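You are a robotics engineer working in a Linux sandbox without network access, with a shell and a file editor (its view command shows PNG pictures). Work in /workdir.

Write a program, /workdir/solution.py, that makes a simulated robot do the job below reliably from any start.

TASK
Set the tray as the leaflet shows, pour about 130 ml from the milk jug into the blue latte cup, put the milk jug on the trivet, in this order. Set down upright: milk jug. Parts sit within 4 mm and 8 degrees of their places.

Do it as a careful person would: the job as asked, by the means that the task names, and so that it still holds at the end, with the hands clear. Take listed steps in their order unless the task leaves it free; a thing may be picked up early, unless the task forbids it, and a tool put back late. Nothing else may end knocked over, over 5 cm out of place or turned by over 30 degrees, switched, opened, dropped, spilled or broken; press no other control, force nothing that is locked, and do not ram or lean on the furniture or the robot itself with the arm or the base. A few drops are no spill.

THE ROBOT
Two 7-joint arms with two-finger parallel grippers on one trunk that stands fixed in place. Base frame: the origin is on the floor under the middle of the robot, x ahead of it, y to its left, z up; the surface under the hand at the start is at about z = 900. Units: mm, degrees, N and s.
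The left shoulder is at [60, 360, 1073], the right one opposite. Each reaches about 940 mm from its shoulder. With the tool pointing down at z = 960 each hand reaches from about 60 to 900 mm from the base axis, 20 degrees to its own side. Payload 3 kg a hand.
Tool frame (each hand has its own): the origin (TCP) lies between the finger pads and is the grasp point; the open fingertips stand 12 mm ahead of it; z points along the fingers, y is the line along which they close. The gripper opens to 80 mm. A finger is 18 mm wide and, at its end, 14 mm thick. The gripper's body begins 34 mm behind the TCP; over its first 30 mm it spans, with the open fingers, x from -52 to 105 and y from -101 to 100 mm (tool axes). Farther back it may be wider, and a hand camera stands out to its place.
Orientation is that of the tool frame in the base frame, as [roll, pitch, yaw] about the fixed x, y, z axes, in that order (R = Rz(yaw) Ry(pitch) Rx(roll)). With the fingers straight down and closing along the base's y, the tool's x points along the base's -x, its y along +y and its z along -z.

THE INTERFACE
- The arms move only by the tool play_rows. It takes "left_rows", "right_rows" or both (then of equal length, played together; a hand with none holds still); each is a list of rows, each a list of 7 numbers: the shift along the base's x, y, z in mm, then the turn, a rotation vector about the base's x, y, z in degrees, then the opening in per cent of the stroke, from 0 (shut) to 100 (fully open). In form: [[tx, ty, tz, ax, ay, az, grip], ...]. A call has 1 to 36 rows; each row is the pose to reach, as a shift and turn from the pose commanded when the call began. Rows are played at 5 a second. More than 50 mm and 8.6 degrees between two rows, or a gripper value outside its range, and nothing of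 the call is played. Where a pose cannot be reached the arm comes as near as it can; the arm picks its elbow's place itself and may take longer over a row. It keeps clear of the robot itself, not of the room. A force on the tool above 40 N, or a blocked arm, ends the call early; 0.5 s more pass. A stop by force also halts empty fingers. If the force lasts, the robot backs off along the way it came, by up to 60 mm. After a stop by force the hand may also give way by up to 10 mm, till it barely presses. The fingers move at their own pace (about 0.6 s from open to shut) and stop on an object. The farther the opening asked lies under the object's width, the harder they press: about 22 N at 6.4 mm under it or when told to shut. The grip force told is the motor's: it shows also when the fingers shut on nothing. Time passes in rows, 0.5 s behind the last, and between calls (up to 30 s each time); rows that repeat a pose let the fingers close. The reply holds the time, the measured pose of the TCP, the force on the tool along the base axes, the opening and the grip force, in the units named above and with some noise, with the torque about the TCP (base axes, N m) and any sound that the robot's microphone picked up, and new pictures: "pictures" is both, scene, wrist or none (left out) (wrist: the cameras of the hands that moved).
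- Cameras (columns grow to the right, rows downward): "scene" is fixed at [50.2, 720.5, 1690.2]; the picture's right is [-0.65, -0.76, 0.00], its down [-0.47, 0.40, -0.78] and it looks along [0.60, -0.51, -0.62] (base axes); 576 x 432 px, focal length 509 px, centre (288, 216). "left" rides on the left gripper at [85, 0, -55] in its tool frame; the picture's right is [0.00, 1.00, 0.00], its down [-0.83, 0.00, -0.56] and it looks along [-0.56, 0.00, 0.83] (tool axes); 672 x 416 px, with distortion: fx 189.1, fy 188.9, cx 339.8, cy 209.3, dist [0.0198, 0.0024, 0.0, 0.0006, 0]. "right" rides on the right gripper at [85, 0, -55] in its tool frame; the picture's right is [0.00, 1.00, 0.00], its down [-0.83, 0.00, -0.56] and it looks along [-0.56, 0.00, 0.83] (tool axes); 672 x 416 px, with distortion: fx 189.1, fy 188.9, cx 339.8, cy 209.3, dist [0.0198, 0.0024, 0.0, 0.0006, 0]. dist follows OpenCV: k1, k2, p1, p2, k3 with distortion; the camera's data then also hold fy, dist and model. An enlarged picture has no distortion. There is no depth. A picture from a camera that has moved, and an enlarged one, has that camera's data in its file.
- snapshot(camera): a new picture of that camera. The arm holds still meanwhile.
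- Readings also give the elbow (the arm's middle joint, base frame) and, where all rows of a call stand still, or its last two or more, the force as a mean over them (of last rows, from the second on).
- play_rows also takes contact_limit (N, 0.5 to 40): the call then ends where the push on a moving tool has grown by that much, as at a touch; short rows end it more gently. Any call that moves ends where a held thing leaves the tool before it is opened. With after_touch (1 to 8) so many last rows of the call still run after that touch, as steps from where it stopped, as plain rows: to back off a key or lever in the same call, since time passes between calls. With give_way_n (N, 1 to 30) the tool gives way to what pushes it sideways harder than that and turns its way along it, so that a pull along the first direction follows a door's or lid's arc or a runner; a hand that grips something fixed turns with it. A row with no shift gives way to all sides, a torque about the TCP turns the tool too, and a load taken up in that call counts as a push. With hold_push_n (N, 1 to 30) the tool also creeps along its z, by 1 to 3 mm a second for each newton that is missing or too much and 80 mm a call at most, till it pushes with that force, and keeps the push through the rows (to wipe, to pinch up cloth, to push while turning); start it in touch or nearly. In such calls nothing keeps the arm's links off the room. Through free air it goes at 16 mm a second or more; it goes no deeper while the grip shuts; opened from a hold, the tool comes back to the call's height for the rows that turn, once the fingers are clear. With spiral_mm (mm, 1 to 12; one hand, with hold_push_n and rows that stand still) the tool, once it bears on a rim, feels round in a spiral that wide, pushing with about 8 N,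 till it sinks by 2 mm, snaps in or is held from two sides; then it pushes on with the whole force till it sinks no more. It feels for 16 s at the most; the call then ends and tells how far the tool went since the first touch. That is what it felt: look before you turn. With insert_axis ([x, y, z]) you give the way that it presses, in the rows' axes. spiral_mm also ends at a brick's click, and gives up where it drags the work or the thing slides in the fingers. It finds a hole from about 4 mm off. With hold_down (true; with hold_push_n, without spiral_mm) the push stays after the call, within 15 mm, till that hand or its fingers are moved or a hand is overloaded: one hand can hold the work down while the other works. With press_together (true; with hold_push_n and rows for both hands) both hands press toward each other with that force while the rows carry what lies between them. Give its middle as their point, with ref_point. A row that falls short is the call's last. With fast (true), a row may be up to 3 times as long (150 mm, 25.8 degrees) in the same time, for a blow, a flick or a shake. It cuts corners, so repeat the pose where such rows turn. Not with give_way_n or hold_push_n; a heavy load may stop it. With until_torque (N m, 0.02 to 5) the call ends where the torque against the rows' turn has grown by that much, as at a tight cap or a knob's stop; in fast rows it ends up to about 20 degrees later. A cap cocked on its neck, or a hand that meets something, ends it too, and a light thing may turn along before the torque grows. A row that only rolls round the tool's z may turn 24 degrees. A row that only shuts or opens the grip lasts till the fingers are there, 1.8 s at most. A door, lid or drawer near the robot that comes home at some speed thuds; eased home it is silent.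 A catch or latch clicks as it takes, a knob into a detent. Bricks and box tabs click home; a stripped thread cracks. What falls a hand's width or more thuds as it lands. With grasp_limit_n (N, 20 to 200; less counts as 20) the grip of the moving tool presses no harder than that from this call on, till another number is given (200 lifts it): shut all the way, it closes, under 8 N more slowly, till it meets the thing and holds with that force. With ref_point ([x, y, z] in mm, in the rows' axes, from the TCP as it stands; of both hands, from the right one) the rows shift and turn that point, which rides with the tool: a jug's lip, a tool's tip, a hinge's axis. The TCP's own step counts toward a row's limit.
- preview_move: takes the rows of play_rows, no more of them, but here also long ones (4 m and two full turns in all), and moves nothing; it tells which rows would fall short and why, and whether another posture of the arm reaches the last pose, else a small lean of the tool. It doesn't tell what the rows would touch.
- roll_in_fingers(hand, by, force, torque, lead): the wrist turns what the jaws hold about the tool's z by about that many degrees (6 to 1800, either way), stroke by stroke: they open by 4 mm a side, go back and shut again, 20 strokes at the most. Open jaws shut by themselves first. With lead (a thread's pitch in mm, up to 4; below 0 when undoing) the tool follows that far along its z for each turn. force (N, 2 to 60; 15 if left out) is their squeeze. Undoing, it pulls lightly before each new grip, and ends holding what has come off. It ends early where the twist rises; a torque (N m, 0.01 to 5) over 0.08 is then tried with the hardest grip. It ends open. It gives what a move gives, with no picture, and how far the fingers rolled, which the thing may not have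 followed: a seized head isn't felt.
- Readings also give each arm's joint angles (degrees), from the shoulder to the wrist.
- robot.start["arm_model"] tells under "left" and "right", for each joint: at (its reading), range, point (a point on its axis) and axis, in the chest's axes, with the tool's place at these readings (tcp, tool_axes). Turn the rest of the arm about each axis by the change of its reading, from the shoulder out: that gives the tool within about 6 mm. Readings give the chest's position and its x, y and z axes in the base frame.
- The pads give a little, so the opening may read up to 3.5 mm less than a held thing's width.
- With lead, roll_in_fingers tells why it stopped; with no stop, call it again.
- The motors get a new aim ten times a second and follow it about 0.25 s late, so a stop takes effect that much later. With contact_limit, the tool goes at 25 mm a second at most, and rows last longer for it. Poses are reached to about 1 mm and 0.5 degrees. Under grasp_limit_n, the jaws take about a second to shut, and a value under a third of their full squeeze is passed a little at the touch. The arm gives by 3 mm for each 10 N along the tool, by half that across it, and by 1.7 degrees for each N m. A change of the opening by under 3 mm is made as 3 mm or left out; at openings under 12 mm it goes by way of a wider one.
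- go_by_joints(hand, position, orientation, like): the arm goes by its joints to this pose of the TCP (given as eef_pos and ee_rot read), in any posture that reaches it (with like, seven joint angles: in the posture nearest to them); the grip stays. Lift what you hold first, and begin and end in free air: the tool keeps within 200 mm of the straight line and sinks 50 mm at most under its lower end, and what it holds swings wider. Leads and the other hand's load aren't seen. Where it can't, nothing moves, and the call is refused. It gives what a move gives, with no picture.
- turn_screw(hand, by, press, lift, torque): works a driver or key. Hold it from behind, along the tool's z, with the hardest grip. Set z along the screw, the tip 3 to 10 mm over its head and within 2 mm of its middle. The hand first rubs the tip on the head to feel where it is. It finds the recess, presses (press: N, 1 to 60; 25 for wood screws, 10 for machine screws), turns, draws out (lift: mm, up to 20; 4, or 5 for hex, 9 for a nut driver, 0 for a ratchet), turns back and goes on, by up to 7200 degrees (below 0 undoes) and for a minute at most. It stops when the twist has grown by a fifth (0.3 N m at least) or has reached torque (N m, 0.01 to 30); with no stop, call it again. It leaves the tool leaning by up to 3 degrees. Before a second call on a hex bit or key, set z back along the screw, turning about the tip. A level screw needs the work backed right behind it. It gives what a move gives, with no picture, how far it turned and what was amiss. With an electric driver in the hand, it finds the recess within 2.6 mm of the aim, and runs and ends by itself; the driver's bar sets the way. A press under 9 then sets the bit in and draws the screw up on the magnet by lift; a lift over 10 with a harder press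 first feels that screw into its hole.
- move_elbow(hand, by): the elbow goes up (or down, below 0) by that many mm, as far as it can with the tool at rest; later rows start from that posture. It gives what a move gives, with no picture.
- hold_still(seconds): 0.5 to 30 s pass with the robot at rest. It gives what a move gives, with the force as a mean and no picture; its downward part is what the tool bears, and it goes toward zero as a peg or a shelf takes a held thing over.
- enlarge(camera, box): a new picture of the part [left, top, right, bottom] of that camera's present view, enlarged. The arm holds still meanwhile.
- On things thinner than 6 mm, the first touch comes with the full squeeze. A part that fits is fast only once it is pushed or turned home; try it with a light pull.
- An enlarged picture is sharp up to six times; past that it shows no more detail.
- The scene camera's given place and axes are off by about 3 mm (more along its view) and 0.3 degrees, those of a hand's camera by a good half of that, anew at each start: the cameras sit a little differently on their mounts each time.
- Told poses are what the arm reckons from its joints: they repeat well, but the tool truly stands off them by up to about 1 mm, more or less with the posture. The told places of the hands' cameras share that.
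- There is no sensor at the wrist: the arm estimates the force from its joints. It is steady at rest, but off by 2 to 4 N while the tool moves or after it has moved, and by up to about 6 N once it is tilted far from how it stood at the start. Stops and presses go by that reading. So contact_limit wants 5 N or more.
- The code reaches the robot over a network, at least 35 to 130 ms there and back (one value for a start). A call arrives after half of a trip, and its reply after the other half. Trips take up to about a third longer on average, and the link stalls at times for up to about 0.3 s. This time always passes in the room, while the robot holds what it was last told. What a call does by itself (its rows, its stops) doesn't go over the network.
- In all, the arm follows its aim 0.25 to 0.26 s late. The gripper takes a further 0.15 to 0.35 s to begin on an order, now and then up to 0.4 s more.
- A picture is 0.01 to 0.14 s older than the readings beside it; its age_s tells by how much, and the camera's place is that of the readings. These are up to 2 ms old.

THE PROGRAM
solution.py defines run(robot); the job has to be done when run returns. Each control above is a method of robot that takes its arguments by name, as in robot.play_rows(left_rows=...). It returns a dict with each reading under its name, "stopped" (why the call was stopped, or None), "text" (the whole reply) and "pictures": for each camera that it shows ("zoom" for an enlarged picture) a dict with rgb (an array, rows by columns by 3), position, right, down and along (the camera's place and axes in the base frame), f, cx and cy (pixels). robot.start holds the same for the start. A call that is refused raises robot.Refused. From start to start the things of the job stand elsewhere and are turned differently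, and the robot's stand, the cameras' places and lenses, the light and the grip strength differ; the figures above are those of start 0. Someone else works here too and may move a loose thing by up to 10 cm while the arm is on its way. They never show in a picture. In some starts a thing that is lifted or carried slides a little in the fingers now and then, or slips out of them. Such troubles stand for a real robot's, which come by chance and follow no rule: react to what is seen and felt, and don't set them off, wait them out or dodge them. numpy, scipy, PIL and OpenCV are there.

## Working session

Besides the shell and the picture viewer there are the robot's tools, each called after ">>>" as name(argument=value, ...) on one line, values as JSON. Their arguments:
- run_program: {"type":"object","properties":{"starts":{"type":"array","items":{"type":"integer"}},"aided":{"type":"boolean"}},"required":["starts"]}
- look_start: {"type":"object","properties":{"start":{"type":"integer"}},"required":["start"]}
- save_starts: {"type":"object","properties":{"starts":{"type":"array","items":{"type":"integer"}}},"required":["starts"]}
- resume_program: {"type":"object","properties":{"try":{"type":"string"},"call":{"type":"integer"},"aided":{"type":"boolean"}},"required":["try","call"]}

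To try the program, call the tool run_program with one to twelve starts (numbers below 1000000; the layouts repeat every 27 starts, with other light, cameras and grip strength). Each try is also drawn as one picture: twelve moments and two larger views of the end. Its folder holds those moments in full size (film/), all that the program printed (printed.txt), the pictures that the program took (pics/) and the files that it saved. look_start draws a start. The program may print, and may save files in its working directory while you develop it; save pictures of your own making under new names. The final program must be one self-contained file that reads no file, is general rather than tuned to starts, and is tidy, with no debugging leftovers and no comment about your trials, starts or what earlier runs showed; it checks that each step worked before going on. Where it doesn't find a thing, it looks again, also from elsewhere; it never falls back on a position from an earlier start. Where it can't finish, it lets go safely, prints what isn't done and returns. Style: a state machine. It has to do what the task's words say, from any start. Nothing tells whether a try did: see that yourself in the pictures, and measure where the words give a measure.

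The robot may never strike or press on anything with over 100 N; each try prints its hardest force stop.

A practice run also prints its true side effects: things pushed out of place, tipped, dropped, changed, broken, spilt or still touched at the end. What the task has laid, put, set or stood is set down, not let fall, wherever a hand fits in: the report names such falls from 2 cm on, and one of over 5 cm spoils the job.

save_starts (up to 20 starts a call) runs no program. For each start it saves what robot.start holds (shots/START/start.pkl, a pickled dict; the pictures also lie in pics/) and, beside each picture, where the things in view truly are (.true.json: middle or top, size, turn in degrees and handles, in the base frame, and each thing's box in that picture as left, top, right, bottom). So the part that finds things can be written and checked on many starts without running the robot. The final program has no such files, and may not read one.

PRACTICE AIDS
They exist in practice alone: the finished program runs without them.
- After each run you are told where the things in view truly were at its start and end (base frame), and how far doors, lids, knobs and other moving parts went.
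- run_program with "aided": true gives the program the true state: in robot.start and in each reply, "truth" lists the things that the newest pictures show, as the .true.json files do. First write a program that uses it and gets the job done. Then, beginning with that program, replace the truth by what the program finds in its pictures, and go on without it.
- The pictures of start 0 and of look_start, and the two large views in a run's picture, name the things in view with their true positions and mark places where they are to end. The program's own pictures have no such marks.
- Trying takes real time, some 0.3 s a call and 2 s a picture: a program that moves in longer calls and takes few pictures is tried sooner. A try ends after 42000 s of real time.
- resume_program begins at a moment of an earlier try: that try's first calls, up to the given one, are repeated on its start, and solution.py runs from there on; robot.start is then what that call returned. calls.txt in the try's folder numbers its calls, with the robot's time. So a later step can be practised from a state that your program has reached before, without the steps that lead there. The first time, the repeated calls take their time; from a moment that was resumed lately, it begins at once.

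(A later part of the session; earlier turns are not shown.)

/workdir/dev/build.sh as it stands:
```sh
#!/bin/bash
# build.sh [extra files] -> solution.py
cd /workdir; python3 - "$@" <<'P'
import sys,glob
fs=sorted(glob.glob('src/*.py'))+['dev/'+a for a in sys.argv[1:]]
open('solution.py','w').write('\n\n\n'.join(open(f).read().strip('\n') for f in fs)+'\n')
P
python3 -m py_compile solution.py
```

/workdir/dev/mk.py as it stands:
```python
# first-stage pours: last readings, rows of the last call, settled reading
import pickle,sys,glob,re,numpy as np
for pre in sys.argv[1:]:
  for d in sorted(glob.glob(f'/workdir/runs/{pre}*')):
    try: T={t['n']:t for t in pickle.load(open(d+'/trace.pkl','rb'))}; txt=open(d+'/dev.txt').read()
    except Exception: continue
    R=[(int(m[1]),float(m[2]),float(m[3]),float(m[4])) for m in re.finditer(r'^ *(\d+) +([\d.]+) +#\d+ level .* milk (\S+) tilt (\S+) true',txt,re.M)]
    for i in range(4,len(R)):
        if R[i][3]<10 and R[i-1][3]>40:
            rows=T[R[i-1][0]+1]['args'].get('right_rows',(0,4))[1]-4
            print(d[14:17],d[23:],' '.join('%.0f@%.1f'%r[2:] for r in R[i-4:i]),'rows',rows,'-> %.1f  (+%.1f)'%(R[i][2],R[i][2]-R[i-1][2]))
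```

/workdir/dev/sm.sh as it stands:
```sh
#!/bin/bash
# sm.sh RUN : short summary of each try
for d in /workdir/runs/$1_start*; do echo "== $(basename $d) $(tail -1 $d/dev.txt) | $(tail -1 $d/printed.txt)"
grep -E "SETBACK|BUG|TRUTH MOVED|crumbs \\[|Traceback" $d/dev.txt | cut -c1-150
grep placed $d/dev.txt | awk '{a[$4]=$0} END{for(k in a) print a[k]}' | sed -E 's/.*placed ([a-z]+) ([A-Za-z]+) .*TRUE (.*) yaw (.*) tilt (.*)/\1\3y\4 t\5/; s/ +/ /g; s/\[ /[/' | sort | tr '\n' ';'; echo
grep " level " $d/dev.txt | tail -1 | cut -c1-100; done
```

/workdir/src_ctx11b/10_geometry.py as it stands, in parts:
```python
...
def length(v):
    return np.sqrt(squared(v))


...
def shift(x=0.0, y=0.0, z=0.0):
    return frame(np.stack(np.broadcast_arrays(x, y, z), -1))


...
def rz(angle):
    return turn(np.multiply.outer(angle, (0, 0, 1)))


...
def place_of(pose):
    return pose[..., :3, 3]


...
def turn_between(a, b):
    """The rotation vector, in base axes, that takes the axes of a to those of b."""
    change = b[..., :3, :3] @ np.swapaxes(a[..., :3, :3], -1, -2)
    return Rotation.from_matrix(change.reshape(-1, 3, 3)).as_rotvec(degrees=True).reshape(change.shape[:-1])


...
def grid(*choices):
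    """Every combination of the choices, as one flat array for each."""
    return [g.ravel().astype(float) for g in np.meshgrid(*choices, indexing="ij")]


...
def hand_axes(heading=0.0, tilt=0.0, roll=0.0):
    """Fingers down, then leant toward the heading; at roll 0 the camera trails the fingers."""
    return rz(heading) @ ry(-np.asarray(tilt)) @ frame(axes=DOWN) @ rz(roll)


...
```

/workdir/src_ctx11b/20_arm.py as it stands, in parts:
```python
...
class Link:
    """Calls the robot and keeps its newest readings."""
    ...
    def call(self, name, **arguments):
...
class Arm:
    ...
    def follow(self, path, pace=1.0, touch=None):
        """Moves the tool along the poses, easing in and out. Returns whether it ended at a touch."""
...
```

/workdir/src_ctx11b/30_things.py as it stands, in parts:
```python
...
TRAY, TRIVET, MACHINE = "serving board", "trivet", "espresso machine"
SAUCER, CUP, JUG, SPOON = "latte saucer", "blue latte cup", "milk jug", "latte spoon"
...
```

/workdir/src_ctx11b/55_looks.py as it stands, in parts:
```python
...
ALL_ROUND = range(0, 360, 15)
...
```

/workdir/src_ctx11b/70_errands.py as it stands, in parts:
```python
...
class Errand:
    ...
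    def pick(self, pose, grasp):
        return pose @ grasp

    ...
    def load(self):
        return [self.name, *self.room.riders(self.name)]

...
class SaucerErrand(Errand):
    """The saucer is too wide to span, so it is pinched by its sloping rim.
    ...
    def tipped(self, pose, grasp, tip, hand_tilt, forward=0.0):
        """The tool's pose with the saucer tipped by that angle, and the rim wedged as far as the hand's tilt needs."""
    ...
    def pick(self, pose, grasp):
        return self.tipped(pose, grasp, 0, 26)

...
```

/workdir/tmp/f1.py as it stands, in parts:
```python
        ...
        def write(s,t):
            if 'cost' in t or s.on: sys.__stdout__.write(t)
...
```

```bash
cd /workdir; cp -r src src_ctx11b; bash dev/sm.sh 033; grep -n -A45 -m1 "look_for_crumbs" runs/033_start40/dev.txt | cut -c1-150
```

```text
== 033_start38 405  605.4 end cpu 205 | Done, with 138 ml of milk.
 99  150.6   TRUTH MOVED green [646.0, -293.0, 921.0] [641.0, -254.0, 921.0] yaw -113.0 -113.0 tilt 0
100  150.6   TRUTH MOVED green [641.0, -254.0, 921.0] [639.0, -235.0, 921.0] yaw -113.0 -113.0 tilt 0
100  150.6 SETBACK the biscuit dish is not where it was 
101  154.7   TRUTH MOVED green [639.0, -235.0, 921.0] [634.0, -196.0, 921.0] yaw -113.0 -115.0 tilt 0
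258  391.4   crumbs [ 783.  -201.5  901.5]
268  412.1   TRUTH MOVED trivet [794.0, -143.0, 904.0] [802.0, -101.0, 904.0] yaw 27.0 27.0 tilt 0
biscuit[-1. 0. 0.5]y0.0 t0;blue[0. -1. -0.5]y0.0 t0;cup[-0.5 0. 0. ]y-0.0 t0;green[0. 0. 0.]y0.0 t0;jug[0.7 -0.2 0. ]y0.0 t0;lump[0. -1. 0.5]y-0.0 t0;saucer[0. 1. -0.5]y0.0 t0;spoon[-1. 0. 0.]y3.0 t0;
358  525.9   #175 level 47.70 clear 0.249 milk 138.4 tilt 0.4 true tilt 1 o 2.8
== 033_start39 422  600.6 end cpu 211 | Done, with 127 ml of milk.
146  211.1 SETBACK the sugar dish is not where it was 
255  361.8   crumbs [ 869.3 -117.1  901.5]
264  384.9   TRUTH MOVED trivet [846.0, -63.0, 904.0] [829.0, -20.0, 904.0] yaw -64.0 -64.0 tilt 0
356  498.4 SETBACK only 123 ml are in the cup 
biscuit[0. 0. 0.5]y0.0 t0;blue[-1.1 0.2 -0.5]y0.0 t0;cup[-1.5 -1.4 0. ]y3.0 t0;green[-0.2 0.7 0. ]y0.0 t0;jug[1.8 1.7 0. ]y0.0 t0;lump[-0. 1. 0.5]y-1.0 t0;saucer[-0. -0.7 -0.5]y0.0 t0;spoon[0.8 0.8 0. ]y2.0 t0;
376  521.9   #185 level 45.79 clear 0.411 milk 127.4 tilt 0.2 true tilt 1 o 2.9
== 033_start40 424  609.2 end cpu 206 | Done, with 130 ml of milk.
 67   98.2   TRUTH MOVED trivet [845.0, -76.0, 904.0] [873.0, -24.0, 908.0] yaw -176.0 120.0 tilt 176
 68   98.2   TRUTH MOVED trivet [873.0, -24.0, 908.0] [873.0, -23.0, 905.0] yaw 120.0 120.0 tilt 179
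 69  100.3   TRUTH MOVED trivet [873.0, -23.0, 905.0] [881.0, -6.0, 912.0] yaw 120.0 119.0 tilt 172
 70  100.3   TRUTH MOVED trivet [881.0, -6.0, 912.0] [881.0, -6.0, 908.0] yaw 119.0 119.0 tilt 176
 71  102.3   TRUTH MOVED trivet [881.0, -6.0, 908.0] [887.0, 8.0, 911.0] yaw 119.0 118.0 tilt 173
 73  104.3   TRUTH MOVED trivet [888.0, 8.0, 913.0] [895.0, 22.0, 904.0] yaw 118.0 117.0 tilt 180
 75  106.3   TRUTH MOVED trivet [896.0, 23.0, 905.0] [902.0, 37.0, 912.0] yaw 117.0 116.0 tilt 171
 77  108.3   TRUTH MOVED trivet [903.0, 38.0, 912.0] [906.0, 42.0, 913.0] yaw 116.0 114.0 tilt 170
 78  108.3   TRUTH MOVED trivet [906.0, 42.0, 913.0] [906.0, 40.0, 908.0] yaw 114.0 114.0 tilt 176
 79  110.2   TRUTH MOVED trivet [906.0, 40.0, 908.0] [912.0, 42.0, 913.0] yaw 114.0 116.0 tilt 171
 80  110.2   TRUTH MOVED trivet [912.0, 42.0, 913.0] [912.0, 41.0, 907.0] yaw 116.0 116.0 tilt 176
 81  112.4   TRUTH MOVED trivet [912.0, 41.0, 907.0] [913.0, 42.0, 911.0] yaw 116.0 113.0 tilt 173
 85  117.0   TRUTH MOVED trivet [913.0, 41.0, 912.0] [913.0, 41.0, 905.0] yaw 108.0 107.0 tilt 179
 86  117.0   TRUTH MOVED trivet [913.0, 41.0, 905.0] [913.0, 42.0, 913.0] yaw 107.0 108.0 tilt 171
 90  119.6   TRUTH MOVED trivet [913.0, 41.0, 911.0] [913.0, 41.0, 906.0] yaw 106.0 106.0 tilt 178
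 92  127.2   TRUTH MOVED trivet [913.0, 41.0, 904.0] [911.0, 41.0, 911.0] yaw 105.0 103.0 tilt 173
 94  133.2   TRUTH MOVED trivet [911.0, 42.0, 913.0] [907.0, 42.0, 909.0] yaw 103.0 102.0 tilt 175
 95  135.4   TRUTH MOVED trivet [907.0, 42.0, 909.0] [898.0, 41.0, 911.0] yaw 102.0 95.0 tilt 173
 96  136.8   TRUTH MOVED trivet [898.0, 41.0, 911.0] [891.0, 39.0, 905.0] yaw 95.0 89.0 tilt 179
 97  138.0   TRUTH MOVED trivet [891.0, 39.0, 905.0] [887.0, 41.0, 910.0] yaw 89.0 88.0 tilt 174
 98  139.4   TRUTH MOVED trivet [887.0, 41.0, 910.0] [881.0, 41.0, 909.0] yaw 88.0 83.0 tilt 175
100  139.4   TRUTH MOVED trivet [880.0, 41.0, 908.0] [880.0, 42.0, 911.0] yaw 83.0 82.0 tilt 172
101  139.4   TRUTH MOVED trivet [880.0, 42.0, 911.0] [862.0, 41.0, 911.0] yaw 82.0 71.0 tilt 173
103  147.6   TRUTH MOVED trivet [861.0, 42.0, 912.0] [847.0, 41.0, 909.0] yaw 71.0 66.0 tilt 175
104  148.4   TRUTH MOVED trivet [847.0, 41.0, 909.0] [843.0, 41.0, 910.0] yaw 66.0 63.0 tilt 174
105  152.1   TRUTH MOVED trivet [843.0, 41.0, 910.0] [828.0, 42.0, 909.0] yaw 63.0 57.0 tilt 175
107  154.9   TRUTH MOVED trivet [828.0, 42.0, 909.0] [821.0, 42.0, 909.0] yaw 57.0 55.0 tilt 174
109  156.7   TRUTH MOVED trivet [821.0, 42.0, 909.0] [814.0, 41.0, 908.0] yaw 54.0 51.0 tilt 176
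110  157.5   TRUTH MOVED trivet [814.0, 41.0, 908.0] [810.0, 41.0, 908.0] yaw 51.0 50.0 tilt 176
111  157.5   TRUTH MOVED trivet [810.0, 41.0, 908.0] [810.0, 41.0, 904.0] yaw 50.0 49.0 tilt 180
112  159.2   TRUTH MOVED trivet [810.0, 41.0, 904.0] [804.0, 41.0, 910.0] yaw 49.0 47.0 tilt 174
113  160.1   TRUTH MOVED trivet [804.0, 41.0, 910.0] [801.0, 42.0, 909.0] yaw 47.0 47.0 tilt 174
114  161.2   TRUTH MOVED trivet [801.0, 42.0, 909.0] [797.0, 42.0, 910.0] yaw 47.0 46.0 tilt 174
115  163.2   TRUTH MOVED trivet [797.0, 42.0, 910.0] [790.0, 43.0, 905.0] yaw 46.0 45.0 tilt 179
253  363.5   crumbs [812.1 100.4 901.5]
262  385.1   TRUTH MOVED trivet [790.0, 43.0, 904.0] [773.0, 0.0, 904.0] yaw 45.0 45.0 tilt 180
356  505.2 SETBACK only 122 ml are in the cup 
biscuit[1. -0. 0.5]y0.0 t0;blue[-0.7 -0.2 -0.5]y0.0 t0;cup[0.5 0.1 0. ]y1.0 t0;green[-0.8 0.4 0. ]y0.0 t0;jug[-0.7 0. 0. ]y0.0 t0;lump[0. 0. 0.5]y0.0 t0;saucer[1. 0.7 -0.5]y0.0 t0;spoon[-1.7 2.2 0. ]y-1.0 t0;
378  530.1   #189 level 46.25 clear 0.368 milk 129.6 tilt 0.4 true tilt 1 o 2.9
== 033_start41 415  626.2 end cpu 208 | Done, with 131 ml of milk.
247  377.2   crumbs [872.6 -54.5 901.5]
256  399.5   TRUTH MOVED trivet [888.0, 3.0, 904.0] [890.0, 47.0, 904.0] yaw 131.0 131.0 tilt 0
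347  518.8 SETBACK only 121 ml are in the cup 
biscuit[0. 0. 0.5]y0.0 t0;blue[-0.7 -0.2 -0.5]y0.0 t0;cup[0.5 -2.2 0. ]y2.0 t0;green[-0.8 0.4 0. ]y0.0 t0;jug[-0.7 -1. 0. ]y0.0 t0;lump[0. 0. 0.5]y-1.0 t0;saucer[-1.1 -0.2 -0.5]y0.0 t0;spoon[-1.7 1.2 0. ]y1.0 t0;
369  543.5   #180 level 46.51 clear 0.394 milk 130.8 tilt 0.4 true tilt 1 o 2.8
== 033_start42 386  562.8 end cpu 198 | Done, with 131 ml of milk.
191  279.9 SETBACK the latte spoon is not where it was 
biscuit[0. 2. 0.5]y0.0 t0;blue[0. 0. -0.5]y0.0 t0;cup[-0.5 0. 0. ]y-0.0 t0;green[0. -1. 0.]y0.0 t0;jug[0.7 0.8 0. ]y0.0 t0;lump[1. 3. 0.5]y1.0 t0;saucer[-1. 0. -0.5]y0.0 t0;spoon[-2. 0. 0.]y1.0 t0;
339  478.7   #169 level 46.49 clear 0.298 milk 131.4 tilt 0.2 true tilt 0 o 2.7
== 033_start47 407  618.9 end cpu 214 | Done, with 129 ml of milk.
253  383.0   crumbs [ 869.2 -176.3  901.5]
262  407.0   TRUTH MOVED trivet [898.0, -123.0, 905.0] [908.0, -79.0, 904.0] yaw -157.0 -156.0 tilt 0
biscuit[-1. -1. 0.5]y0.0 t0;blue[-0.6 1.1 -0.5]y0.0 t0;cup[-0.5 -0. 0. ]y1.0 t0;green[-1.6 1.8 0. ]y0.0 t0;jug[-0.2 -0.3 0. ]y0.0 t0;lump[0. 0. 0.5]y0.0 t0;saucer[1. -0.3 -0.5]y0.0 t0;spoon[-0.1 0.4 0. ]y2.0 t0;
360  530.3   #181 level 46.35 clear 0.336 milk 128.8 tilt 0.2 true tilt 1 o 2.9
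== 033_start48 454  659.1 end cpu 218 | Done, with 130 ml of milk.
197  288.7 SETBACK the sugar lump doesn't sit right 
275  403.6   crumbs [ 818.3 -127.8  901.5]
285  425.4   TRUTH MOVED trivet [833.0, -70.0, 904.0] [846.0, -22.0, 904.0] yaw -54.0 -51.0 tilt 0
385  549.5 SETBACK only 121 ml are in the cup 
biscuit[-1. 1. 0.5]y0.0 t0;blue[0. -1. -0.5]y0.0 t0;cup[-1.5 -0.6 0. ]y2.0 t0;green[0. -1. 0.]y0.0 t0;jug[-0.4 -0.2 0. ]y0.0 t0;lump[2. 1. 0.5]y-0.0 t0;saucer[-2. 0. -0.5]y0.0 t0;spoon[0. -1. 0.]y0.0 t0;
407  575.3   #202 level 46.51 clear 0.372 milk 129.8 tilt 0.3 true tilt 0 o 2.8
== 033_start49 407  595.4 end cpu 202 | Done, with 133 ml of milk.
250  376.4   crumbs [ 768.9 -183.3  901.5]
259  396.4   TRUTH MOVED trivet [765.0, -124.0, 904.0] [761.0, -78.0, 904.0] yaw -41.0 -41.0 tilt 0
biscuit[-1. 0. 0.5]y0.0 t0;blue[0. 1. -0.5]y0.0 t0;cup[-0.5 0.3 0. ]y-1.0 t0;green[1. 0. 0.]y0.0 t0;jug[-0.2 -1.3 0. ]y0.0 t0;lump[2. -3. 0.5]y-2.0 t0;saucer[-1. 0. -0.5]y0.0 t0;spoon[-1. 0. 0.]y0.0 t0;
360  517.5   #175 level 46.91 clear 0.369 milk 133.5 tilt 0.1 true tilt 3 o 2.6
159:241  341.9 look_for_crumbs trivet
160-245  358.3   #123 track trivet lr False 0.07/-0.21/0.08/-0.20 moved 0.0 err [  55.7 -116.    -3.5] tilt 0.3/179 
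161-251  363.5   #127 spot trivet True 0.50* | 0.53* err [-0.5  0.9 -1.8] tilt 1.0/179 cpu 0.9
162-253  363.5   crumbs [812.1 100.4 901.5]
163-253  363.5 approach trivet left o 19.7 q [  0  22  39  70 -23  81 -83]
164-257  374.4   #130 track trivet l True 0.53/0.25/0.53/0.25 moved 0.7 err [-0.6  0.8 -2.5] tilt 1.4/179 
165-259  377.3   #131 track trivet l True 0.56/0.28/0.56/0.28 moved 0.7 err [-0.3  0.1 -2.6] tilt 0.6/179 
166-259  377.3 take trivet left o 23.5 q [  -1   55   43   64  -36   74 -179]
167-261  380.4 carry trivet left o 23.5 q [  -1   57   42   65  -37   70 -178]
168-262  385.1   TRUTH MOVED trivet [790.0, 43.0, 904.0] [773.0, 0.0, 904.0] yaw 45.0 45.0 tilt 180
169-262  385.1 set_down trivet left o 23.5 q [   2   59   44   63  -38   71 -174]
170-263  386.3 check trivet left o 23.5 q [   2   56   44   62  -37   74 -175]
171-267  395.1   #133 track trivet lr True 0.51/0.23/0.51/0.23 moved 1.7 err [-0.3  1.6 -0.9] tilt 0.2/180 
172-267  395.1 inspect inspection
173-271  403.2   #135 track tray lr True 0.74/0.28/0.74/0.29 moved 1.0 err [ 0.4  1.2 -2.3] tilt 0.3/0 yaw 0.2 
174-273  403.2   #137 track saucer lr True 0.81/0.35/0.82/0.35 moved 0.6 err [-0.4  1.8 -0.8] tilt 0.3/0 
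175-275  403.2   #139 track green lr True 0.71/0.39/0.71/0.40 moved 1.3 err [ 0.1  2.1 -2. ] tilt 0.3/0 
176-277  403.2   #141 track biscuit lr True 0.78/0.50/0.81/0.53 moved 0.8 err [ 0.4  2.3 -2.3] tilt 0.2/0 
177-279  403.2   #143 track blue lr True 0.74/0.44/0.75/0.45 moved 0.2 err [ 0.8  1.5 -1.8] tilt 1.1/0 
178-281  403.2   #145 track lump lr True 0.78/0.50/0.78/0.50 moved 0.5 err [ 0.4  1.5 -2.6] tilt 1.2/0 yaw 0.9 
179-283  403.2   #147 track spoon lr True 0.75/0.47/0.76/0.48 moved 1.0 err [-0.2  1.1 -3.6] tilt 0.2/0 yaw 0.2 
180-285  403.2   #149 track cup lr True 0.77/0.49/0.77/0.49 moved 0.6 err [ 0.3  1.4 -0.8] tilt 0.2/0 yaw -0.1 
181-285  403.2   placed saucer True [0.5 0.9 0.  0.3] TRUE [ 1.   0.7 -0.5] yaw 0.0 tilt 0
182-285  403.2   placed green True [1.5 0.3 0.  0.3] TRUE [-0.8  0.4  0. ] yaw 0.0 tilt 0
183-285  403.2   placed biscuit True [0.3 0.3 0.  0.2] TRUE [ 1.  -0.   0.5] yaw 0.0 tilt 0
184-285  403.2   placed blue True [0.9 0.1 0.  1.1] TRUE [-0.7 -0.2 -0.5] yaw 0.0 tilt 0
185-285  403.2   placed lump True [0.7 0.3 0.7 1.2] TRUE [0.  0.  0.5] yaw 0.0 tilt 0
186-285  403.2   placed spoon True [2.1 1.4 0.9 0.2] TRUE [-1.7  2.2  0. ] yaw -1.0 tilt 0
187-285  403.2   placed cup True [0.7 0.4 0.7 0.2] TRUE [0.5 0.1 0. ] yaw 1.0 tilt 0
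188-285  403.2 approach jug left o 23.5 q [-26 -24  19 112   8  91  -9]
189-289  425.5   #150 track jug l True 0.60/0.32/0.60/0.31 moved 2.4 err [-0.  -1.2 -0.8] tilt 0.5/0 yaw -0.2 
190-291  428.4   #151 track jug l True 0.65/0.32/0.59/0.26 moved 0.9 err [-0.6 -1.  -0.3] tilt 0.5/0 yaw -0.0 
191-291  428.4 take jug left o 39.7 q [ -4  29  34  88 -18  68 -85]
192-294  434.4 carry jug left o 17.7 q [ -4  32  33  89 -18  65 -84]
193-295  439.1 set_down jug left o 17.7 q [ -19   25   44  103  -20   61 -145]
194-297  441.7 check jug left o 27.8 q [ -20   23   46  100  -18   65 -147]
195-298  441.7   #152 track jug l True 0.71/0.37/0.71/0.37 moved 0.8 err [-1.6  0.2 -0.5] tilt 0.1/0 yaw 0.5 
196-298  441.7 approach jug right o 25.5 q [-10 -49   1 131   0  98  -9]
197-301  451.1   #153 track jug r True 0.59/0.31/0.60/0.32 moved 1.6 err [-1.1 -0.1  0.9] tilt 0.1/0 yaw 0.8 
198-303  453.7   #154 track jug r True 0.61/0.31/0.62/0.32 moved 0.8 err [-0.9 -0.   0.3] tilt 0.2/0 yaw 0.8 
199-306  456.2   #155 track jug r True 0.61/0.31/0.62/0.31 moved 0.6 err [-0.6  0.3  0.1] tilt 0.4/0 yaw 0.6 
200-308  458.3   #156 track jug r True 0.62/0.32/0.62/0.32 moved 0.2 err [-0.6  0.3  0.2] tilt 0.5/0 yaw 0.6 
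201-308  458.3 take jug right o 16.5 q [15 40 14 95 99 67 43]
202-314  466.1   #157 track jug r True 0.60/0.25/0.60/0.25 moved 0.7 err [-0.   0.6  0.5] tilt 3.5/4 yaw 0.8 held o=2.9
203-314  466.1 pour jug right o 2.9 q [17 40 15 92 99 64 46]
204-315  466.1   #158 track cup l True 0.71/0.43/0.71/0.43 moved 0.9 err [ 0.4  0.5 -1. ] tilt 0.2/0 yaw -0.2 
```

```bash
cd /workdir; cat dev/tr.py | head -20; sed -n 1,24p runs/033_start40/dev.txt | cut -c1-150; python3 - <<'E'
import pickle
T=pickle.load(open('runs/033_start40/trace.pkl','rb'))
last=None
for t in T[:70]:
    v=t['T'].get('trivet')
    if v!=last or t['n']>52: print(t['n'],t['name'],t['state']['time_s'],v,t['state']['right_eef_pos'],t['state']['right_elbow'],t['state']['left_eef_pos'])
    last=v
E
```

```text
# tr.py RUN from to [thing]
import pickle,sys,numpy as np
T=pickle.load(open(f'/workdir/runs/{sys.argv[1]}/trace.pkl','rb'))
for t in T:
    if int(sys.argv[2])<=t['n']<=int(sys.argv[3]) and t['name']!='enlarge':
        a=t['args']; h='left' if 'left_rows' in a or a.get('hand')=='left' else 'right'; s=t['state']; r=a.get(h+'_rows')
        th=[f"{k[:12]} {v}" for k,v in t['T'].items() if len(sys.argv)>4 and k.endswith(sys.argv[4])]
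        print(t['n'],'%.1f'%s['time_s'],h[0],(f"x{r[1]} g{r[0][6]*.8:.0f}" if r else t['name']),'T' if 'contact_limit' in a else '',s[h+'_eef_pos'],'F',s[h+'_contact_force'],'o',s[h+'_opening'],'gf',s[h+'_grip_force'],*(['q',np.round(s[h+'_joint angles']).astype(int)] if len(sys.argv)<5 else th),t['text'][-150:])
  0    0.0 survey survey
 12    2.9   #9 spot tray True 0.68* 0.67* 0.13! 0.01! | 0.75* 0.75* err [-0.   2.4 -1. ] tilt 0.3/0 yaw 0.2 cpu 6.6
 18   14.5   #13 spot cup True 0.67* 0.06! | 0.69* err [-0.8  2.7  0.3] tilt 0.4/0 yaw 0.1 cpu 2.3
 20   14.5   #15 spot jug True 0.61* 0.31! 0.29! 0.27! | 0.49* err [-0.4  1.3 -0.5] tilt 0.4/0 yaw -0.2 cpu 8.8
 22   14.5   machine True [851.8 329.8 899.5] [852.0, 324.0, 1192.0]
 24   14.5   #19 track tray lr True 0.69/0.41/0.69/0.41 moved 0.7 err [-0.1  1.6 -1. ] tilt 0.4/0 yaw 0.1 
 36   37.3   #29 spot saucer True 0.77* 0.16! 0.15! 0.15! | 0.74* err [-0.3  2.5 -0.9] tilt 14.2/15 cpu 4.8
 38   37.3   #31 spot green True 0.61* 0.02! | 0.58* err [ 1.3  1.9 -3.2] tilt 24.1/25 cpu 1.8
 40   37.3   #33 spot blue True 0.66* 0.19! 0.17! 0.17! | 0.74* err [ 0.3  2.1 -1.4] tilt 0.6/0 cpu 4.0
 44   37.3   #37 spot spoon True 0.72* 0.58! 0.38! 0.38! | 0.72* 0.56! err [-0.3  1.8 -0.4] tilt 0.4/0 yaw -0.0 cpu 12.1
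 46   37.3   #39 spot biscuit True 0.87* 0.12! 0.06! 0.01! | 0.84* err [ 0.7  1.9 -2.5] tilt 0.3/0 cpu 2.2
 48   37.3   #41 spot lump True 0.74* 0.59! 0.29! 0.28! | 0.69* err [ 0.   2.1 -0.8] tilt 2.4/0 yaw 0.5 cpu 8.0
 54   75.4   #45 spot trivet True 0.68* | 0.65* err [ 0.7  3.  -2.5] tilt 0.3/0 cpu 0.9
 54   75.4 approach saucer right o 80.0 q [13  2 -4 87  0 90 10]
 58   83.4   #46 track saucer r True 0.74/0.46/0.75/0.47 moved 2.0 err [-0.1  0.9  0.3] tilt 14.4/15 
 60   85.5   #47 track saucer r True 0.73/0.41/0.74/0.41 moved 0.4 err [-0.4  1.1  0.4] tilt 14.5/15 
 63   88.2   #48 track saucer r True 0.70/0.37/0.70/0.37 moved 0.6 err [-0.5  0.5  0.2] tilt 14.6/15 
 63   88.2 take saucer right o 20.9 q [ 13  21  -5 108  30  52  24]
 67   98.2   TRUTH MOVED trivet [845.0, -76.0, 904.0] [873.0, -24.0, 908.0] yaw -176.0 120.0 tilt 176
 68   98.2   TRUTH MOVED trivet [873.0, -24.0, 908.0] [873.0, -23.0, 905.0] yaw 120.0 120.0 tilt 179
 68   98.2   #49 track saucer r True 0.69/0.29/0.70/0.29 moved 1.2 err [-0.2 -0.6  0.3] tilt 32.7/33 held o=1.2
 68   98.2 carry saucer right o 1.2 q [  4  16   3 113  58  46   4]
 69  100.3   TRUTH MOVED trivet [873.0, -23.0, 905.0] [881.0, -6.0, 912.0] yaw 120.0 119.0 tilt 172
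 70  100.3   TRUTH MOVED trivet [881.0, -6.0, 912.0] [881.0, -6.0, 908.0] yaw 119.0 119.0 tilt 176
1 play_rows 1.6 ([845.0, -76.0, 904.0], -176.0, 0) [477.3, -87.2, 1284.2] [81.0, -340.0, 1397.9] [399.2, 299.9, 1290.4]
53 enlarge 75.4 ([845.0, -76.0, 904.0], -176.0, 0) [619.5, -263.2, 1263.6] [155.0, -343.3, 1385.0] [619.2, 125.7, 1265.2]
54 enlarge 75.4 ([845.0, -76.0, 904.0], -176.0, 0) [619.5, -263.2, 1263.6] [155.0, -343.3, 1385.0] [619.2, 125.7, 1265.2]
55 play_rows 80.3 ([845.0, -76.0, 904.0], -176.0, 0) [619.8, -263.4, 1263.2] [153.9, -343.0, 1385.1] [330.8, 399.6, 1269.7]
56 go_by_joints 81.4 ([845.0, -76.0, 904.0], -176.0, 0) [619.6, -263.3, 1263.3] [153.9, -343.0, 1385.1] [330.7, 400.0, 1269.9]
57 play_rows 83.4 ([845.0, -76.0, 904.0], -176.0, 0) [660.9, -240.3, 1075.5] [194.8, -339.0, 1369.8] [330.5, 399.4, 1269.8]
58 enlarge 83.4 ([845.0, -76.0, 904.0], -176.0, 0) [660.9, -240.3, 1075.5] [194.8, -339.0, 1369.8] [330.5, 399.4, 1269.8]
59 play_rows 85.5 ([845.0, -76.0, 904.0], -176.0, 0) [682.2, -227.1, 981.8] [239.8, -329.3, 1344.0] [330.6, 399.3, 1269.9]
60 enlarge 85.5 ([845.0, -76.0, 904.0], -176.0, 0) [682.2, -227.1, 981.8] [239.8, -329.3, 1344.0] [330.6, 399.3, 1269.9]
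61 play_rows 87.2 ([845.0, -76.0, 904.0], -176.0, 0) [681.7, -219.0, 959.7] [248.9, -325.2, 1337.0] [330.5, 399.4, 1269.9]
62 play_rows 88.2 ([845.0, -76.0, 904.0], -176.0, 0) [682.2, -219.7, 960.5] [248.9, -325.2, 1337.0] [330.7, 399.4, 1269.8]
63 enlarge 88.2 ([845.0, -76.0, 904.0], -176.0, 0) [682.2, -219.7, 960.5] [248.9, -325.2, 1337.0] [330.7, 399.4, 1269.8]
64 play_rows 89.7 ([845.0, -76.0, 904.0], -176.0, 0) [682.1, -219.9, 960.1] [249.9, -326.0, 1336.9] [330.6, 399.5, 1269.8]
65 play_rows 91.1 ([845.0, -76.0, 904.0], -176.0, 0) [681.6, -212.2, 940.4] [258.0, -321.1, 1329.9] [330.6, 399.4, 1269.9]
66 play_rows 93.1 ([845.0, -76.0, 904.0], -176.0, 0) [682.8, -212.3, 944.0] [255.9, -322.0, 1331.0] [330.5, 399.4, 1269.9]
67 play_rows 98.2 ([873.0, -24.0, 908.0], 120.0, 176) [695.0, -202.3, 1016.0] [224.0, -342.9, 1355.1] [330.7, 399.4, 1269.8]
68 enlarge 98.2 ([873.0, -23.0, 905.0], 120.0, 179) [695.0, -202.3, 1016.0] [224.0, -342.9, 1355.1] [330.7, 399.4, 1269.8]
69 play_rows 100.3 ([881.0, -6.0, 912.0], 119.0, 172) [662.1, -149.2, 1010.2] [216.9, -336.9, 1358.9] [330.6, 399.3, 1269.9]
70 enlarge 100.3 ([881.0, -6.0, 908.0], 119.0, 176) [662.1, -149.2, 1010.2] [216.9, -336.9, 1358.9] [330.6, 399.3, 1269.9]
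```

```bash
cd /workdir; cat dev/logs.py; python3 dev/tr.py 033_start40 63 70 saucer; ls runs/033_start40 runs/033_start40/film; python3 - <<'E'
import sys; sys.path.insert(0,'dev')
from logs import *
import cv2,numpy as np
L=load('033_start40')
ims=[L[i]['pic']['rgb'] for i in (42,43,44,45,46,49)]
ims=[cv2.resize(i,(560,346)) for i in ims]
cv2.imwrite('tmp/a.png',np.vstack([np.hstack(ims[i:i+2]) for i in (0,2,4)])[...,::-1])
E
```

```text
import pickle,cv2,numpy as np,sys
def load(run):
    L=pickle.load(open(f'/workdir/runs/{run}/log.pkl','rb'))
    for e in L:
        p=e['pic']
        if p and p.get('rgb') is None: p['rgb']=cv2.imdecode(p['png'],1)
    return L
def sheet(imgs,cols,w=448,out='/workdir/tmp/a.png',labels=None):
    ims=[]
    for i,im in enumerate(imgs):
        im=np.clip(im,0,255).astype(np.uint8)
        if im.ndim==2: im=np.dstack([im]*3)
        im=cv2.resize(im,(w,round(w*imgs[0].shape[0]/imgs[0].shape[1])),interpolation=cv2.INTER_AREA if im.shape[1]>w else cv2.INTER_LINEAR).copy()
        if labels: cv2.putText(im,str(labels[i]),(3,13),0,0.45,(255,255,0),1)
        ims.append(im)
    while len(ims)%cols: ims.append(0*ims[0])
    cv2.imwrite(out,np.vstack([np.hstack(ims[i:i+cols]) for i in range(0,len(ims),cols)])[...,::-1])
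if __name__=='__main__':
    L=load(sys.argv[1]); idx=[int(a) for a in sys.argv[3:]]
    if not idx: print([(i,e['hand'][0],e['tag']) for i,e in enumerate(L)])
    else: sheet([L[i]['pic']['rgb'] for i in idx],int(sys.argv[2]),w=min(672,1800//int(sys.argv[2])),labels=[f"{i} {L[i]['hand']} {L[i]['tag']}" for i in idx])
64 89.7 r x1 g21  [682.1, -219.9, 960.1] F [-2.0, 1.1, 1.2] o 20.9 gf 0.0 latte saucer ([713.0, -155.0, 917.0], -100.0, 15) 
65 91.1 r x2 g21 T [681.6, -212.2, 940.4] F [0.9, -0.1, 0.7] o 20.9 gf 0.1 latte saucer ([713.0, -155.0, 917.0], -100.0, 15) 
66 93.1 r x5 g0  [682.8, -212.3, 944.0] F [-1.5, 0.4, 4.7] o 8.4 gf 37.0 latte saucer ([713.0, -155.0, 918.0], -99.0, 16) 
67 98.2 r x23 g0  [695.0, -202.3, 1016.0] F [-1.0, 0.5, -3.1] o 1.2 gf 36.9 latte saucer ([718.0, -149.0, 970.0], -93.0, 33) 
69 100.3 r x3 g0  [662.1, -149.2, 1010.2] F [1.2, -1.4, -1.7] o 1.2 gf 37.1 latte saucer ([678.0, -89.0, 969.0], -85.0, 28) 
runs/033_start40:
calls.txt
dev.txt
film
film.png
log.pkl
pics
printed.txt
solution.py
trace.pkl

runs/033_start40/film:
00_0s.png
01_35s.png
02_72s.png
03_98s.png
04_124s.png
05_161s.png
06_202s.png
07_257s.png
08_326s.png
09_407s.png
10_505s.png
11_609s.png
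```

View /workdir/tmp/a.png

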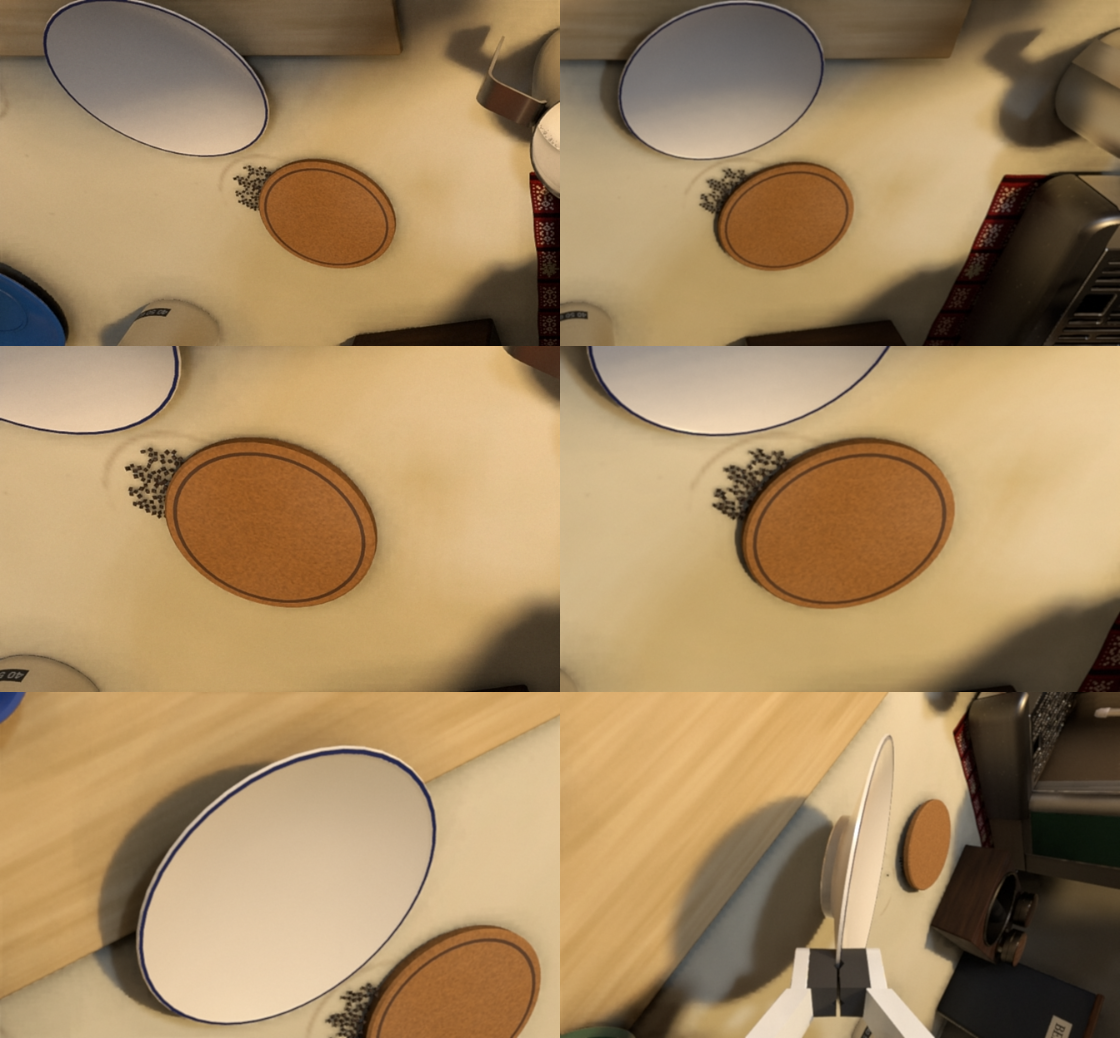

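```bash
cd /workdir; python3 dev/mk.py 033 | cut -c1-220; python3 - <<'E'
import sys; sys.path.insert(0,'dev')
from b2 import *
L=load('033_start40'); P=L[48]['beliefs'][SAUCER]
open('dev/x12.py','w').write(f'''
def run(robot):
    np.set_printoptions(precision=1,suppress=True)
    link=Link(robot); link.call("snapshot",camera="right")
    arm=Arm.__new__(Arm); arm.link,arm.side,arm.asked_opening=link,"right",0
    pose=np.array({P.round(5).tolist()})
    e=SaucerErrand.__new__(SaucerErrand); spin,roll=grid(ALL_ROUND,(90,-90)); G=rz(spin)@shift(-70,0,19.5)@hand_axes(0,73,roll)
    K=e.pick(pose,G); g=G[np.argmin(length(place_of(K-arm.pose))+length(turn_between(K,arm.pose)))]
    for t,h,z in ((0,26,0),(3,29,0),(7,33,0),(10,36,0),(14,40,0),(18,43,0),(22,46,0),(22,47,8),(22,48,16),(22,51,36)):
        arm.follow(shift(z=z)@e.tipped(pose,g,t,h),0.2); r=link.call("enlarge",camera="right",box=[170,60,506,268]); tr=r["truth"]; T={{x["name"]:x for x in (tr["things"] if isinstance(tr,dict) else tr)}}
        print(t,h,z,*[(T[n]["centre"],T[n]["tilt"]) for n in (SAUCER,TRIVET) if n in T])
''')
E
bash dev/build.sh x12.py
```

```text
033 38 78@55.2 91@56.5 101@57.6 112@59.0 rows 6 -> 138.4  (+26.2)
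033 39 84@54.9 99@55.9 108@56.6 120@57.8 rows 2 -> 123.4  (+3.0)
033 39 122@51.4 121@53.2 122@54.8 132@57.0 rows 4 -> 127.4  (+-4.1)
033 40 82@56.6 95@57.9 109@58.9 119@59.9 rows 2 -> 122.1  (+3.0)
033 40 120@55.4 120@56.9 128@59.3 134@60.5 rows 0 -> 129.6  (+-4.7)
033 41 79@55.0 93@56.4 105@57.1 116@58.1 rows 3 -> 120.6  (+4.5)
033 41 119@53.9 119@55.4 126@57.1 129@59.0 rows 5 -> 130.8  (+2.0)
033 42 91@61.5 98@62.8 111@63.6 121@65.1 rows 2 -> 131.4  (+10.8)
033 47 74@60.9 85@62.0 99@63.0 111@64.4 rows 6 -> 128.8  (+17.8)
033 48 92@62.2 100@62.6 111@64.3 122@64.7 rows 1 -> 120.9  (+-1.3)
033 48 118@60.8 118@62.0 129@64.4 131@65.9 rows 0 -> 129.8  (+-1.4)
033 49 91@64.7 105@66.7 112@67.2 119@68.4 rows 3 -> 133.5  (+14.5)
```

>>> resume_program(try="033_start40", call=66, aided=true)

```text
start 40: the program ran to its end; ended at 106 s after 21 calls; force stops 0; side effects: jug trivet tipped; serving saucer is still touched; picture: runs/034_start40/film.png
truly, at the start (base frame, mm): serving board middle [545.0, 198.0, 908.0], turned -88.0 degrees; latte saucer middle [713.0, -155.0, 917.0], turned -100.0 degrees; blue latte cup middle [726.0, 284.0, 932.0], turned 110.0 degrees; biscuit dish middle [689.0, -309.0, 918.0], turned -127.0 degrees; sugar dish middle [576.0, -231.0, 919.0], turned 12.0 degrees; almond biscuit middle [584.0, -294.0, 920.0], turned -172.0 degrees; sugar lump middle [544.0, -103.0, 918.0], turned -116.0 degrees; latte spoon middle [498.0, -105.0, 923.0], turned -90.0 degrees; milk jug middle [715.0, 137.0, 955.0], turned -118.0 degrees; trivet middle [845.0, -76.0, 904.0], turned -176.0 degrees; dose dial middle [843.0, 281.0, 1176.0], turned to 60.0 degrees (shut 0.0, open 60.0); grind button middle [846.0, 324.0, 1168.0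], slid to -0.0 (shut 0.0, open 2.0); power button middle [852.0, 324.0, 1192.0], slid to -0.0 (shut 0.0, open 2.0); program button middle [849.0, 236.0, 1180.0], slid to -0.0 (shut 0.0, open 2.0); one-cup button middle [849.0, 205.0, 1180.0], slid to -0.0 (shut 0.0, open 2.0); two-cup button middle [849.0, 174.0, 1180.0], slid to -0.0 (shut 0.0, open 2.0)
truly, at the end (base frame, mm): serving board middle [545.0, 198.0, 908.0], turned -88.0 degrees; latte saucer middle [720.0, -147.0, 959.0], turned -93.0 degrees; blue latte cup middle [726.0, 284.0, 932.0], turned 110.0 degrees; biscuit dish middle [689.0, -309.0, 918.0], turned -127.0 degrees; sugar dish middle [576.0, -231.0, 919.0], turned 12.0 degrees; almond biscuit middle [584.0, -294.0, 920.0], turned -172.0 degrees; sugar lump middle [544.0, -103.0, 918.0], turned -116.0 degrees; latte spoon middle [498.0, -105.0, 923.0], turned -90.0 degrees; milk jug middle [715.0, 137.0, 955.0], turned -118.0 degrees; trivet middle [887.0, 7.0, 904.0], turned 119.0 degrees; crockery board middle [580.0, -145.0, 909.0], turned -90.0 degrees; bar cloth middle [768.0, -453.0, 901.0], its own corners [[689.0, -368.0, 901.0], [684.0, -527.0, 901.0], [843.0, -534.0, 903.0], [848.0, -375.0, 901.0]], 100% lying open; small milk jug middle [983.0, -258.0, 945.0], turned -70.0 degrees; saucer middle [950.0, -420.0, 910.0], turned -90.0 degrees; steam wand middle [857.0, 154.0, 1097.0], turned to -0.0 degrees (shut 0.0, open 45.0); knock box middle [1047.0, -2.0, 935.0], turned -77.0 degrees
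truly, parts that move: dose dial turns from 0 (shut) to 60 (open) degrees: 60 at the start, 60 to 60 on the way, 60 at the end; grind button slides from 0 (shut) to 2 (open) mm: -0 at the start, -0 to -0 on the way, -0 at the end; power button slides from 0 (shut) to 2 (open) mm: -0 at the start, -0 to -0 on the way, -0 at the end; program button slides from 0 (shut) to 2 (open) mm: -0 at the start, -0 to -0 on the way, -0 at the end; one-cup button slides from 0 (shut) to 2 (open) mm: -0 at the start, -0 to -0 on the way, -0 at the end; two-cup button slides from 0 (shut) to 2 (open) mm: -0 at the start, -0 to -0 on the way, -0 at the end; steam wand turns from 0 (shut) to 45 (open) degrees: -0 at the start, -0 to -0 on the way, -0 at the end; steam dial turns from 0 (shut) to 60 (open) degrees: 0 at the start, 0 to 0 on the way, 0 at the end
0 26 0 ([713.0, -155.0, 918.0], 15) ([845.0, -76.0, 904.0], 0)
3 29 0 ([714.0, -154.0, 918.0], 16) ([845.0, -76.0, 904.0], 0)
7 33 0 ([715.0, -152.0, 919.0], 18) ([857.0, -56.0, 906.0], 177)
10 36 0 ([716.0, -151.0, 920.0], 21) ([864.0, -42.0, 908.0], 176)
14 40 0 ([718.0, -149.0, 921.0], 24) ([870.0, -32.0, 907.0], 177)
18 43 0 ([719.0, -147.0, 922.0], 26) ([874.0, -23.0, 912.0], 172)
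22 46 0 ([721.0, -144.0, 926.0], 29) ([879.0, -12.0, 912.0], 171)
22 47 8 ([720.0, -148.0, 929.0], 32) ([881.0, -7.0, 910.0], 174)
22 48 16 ([718.0, -149.0, 936.0], 35) ([885.0, 1.0, 910.0], 174)
22 51 36 ([720.0, -147.0, 959.0], 32) ([887.0, 7.0, 911.0], 172)
```

```bash
cd /workdir; ls runs/034_start40/pics | head -30 | tr '\n' ' '; python3 - <<'E'
import glob,cv2,numpy as np
F=sorted(glob.glob('runs/034_start40/pics/*zoom*.png'))
ims=[cv2.resize(cv2.imread(f),(600,371)) for f in F[1:3]]
cv2.imwrite('tmp/a.png',np.hstack(ims))
E
```

```text
079_right.json 079_right.png 081_zoom.json 081_zoom.png 083_zoom.json 083_zoom.png 086_zoom.json 086_zoom.png 088_zoom.json 088_zoom.png 090_zoom.json 090_zoom.png 092_zoom.json 092_zoom.png 095_zoom.json 095_zoom.png 097_zoom.json 097_zoom.png 099_zoom.json 099_zoom.png 101_zoom.json 101_zoom.png 
```

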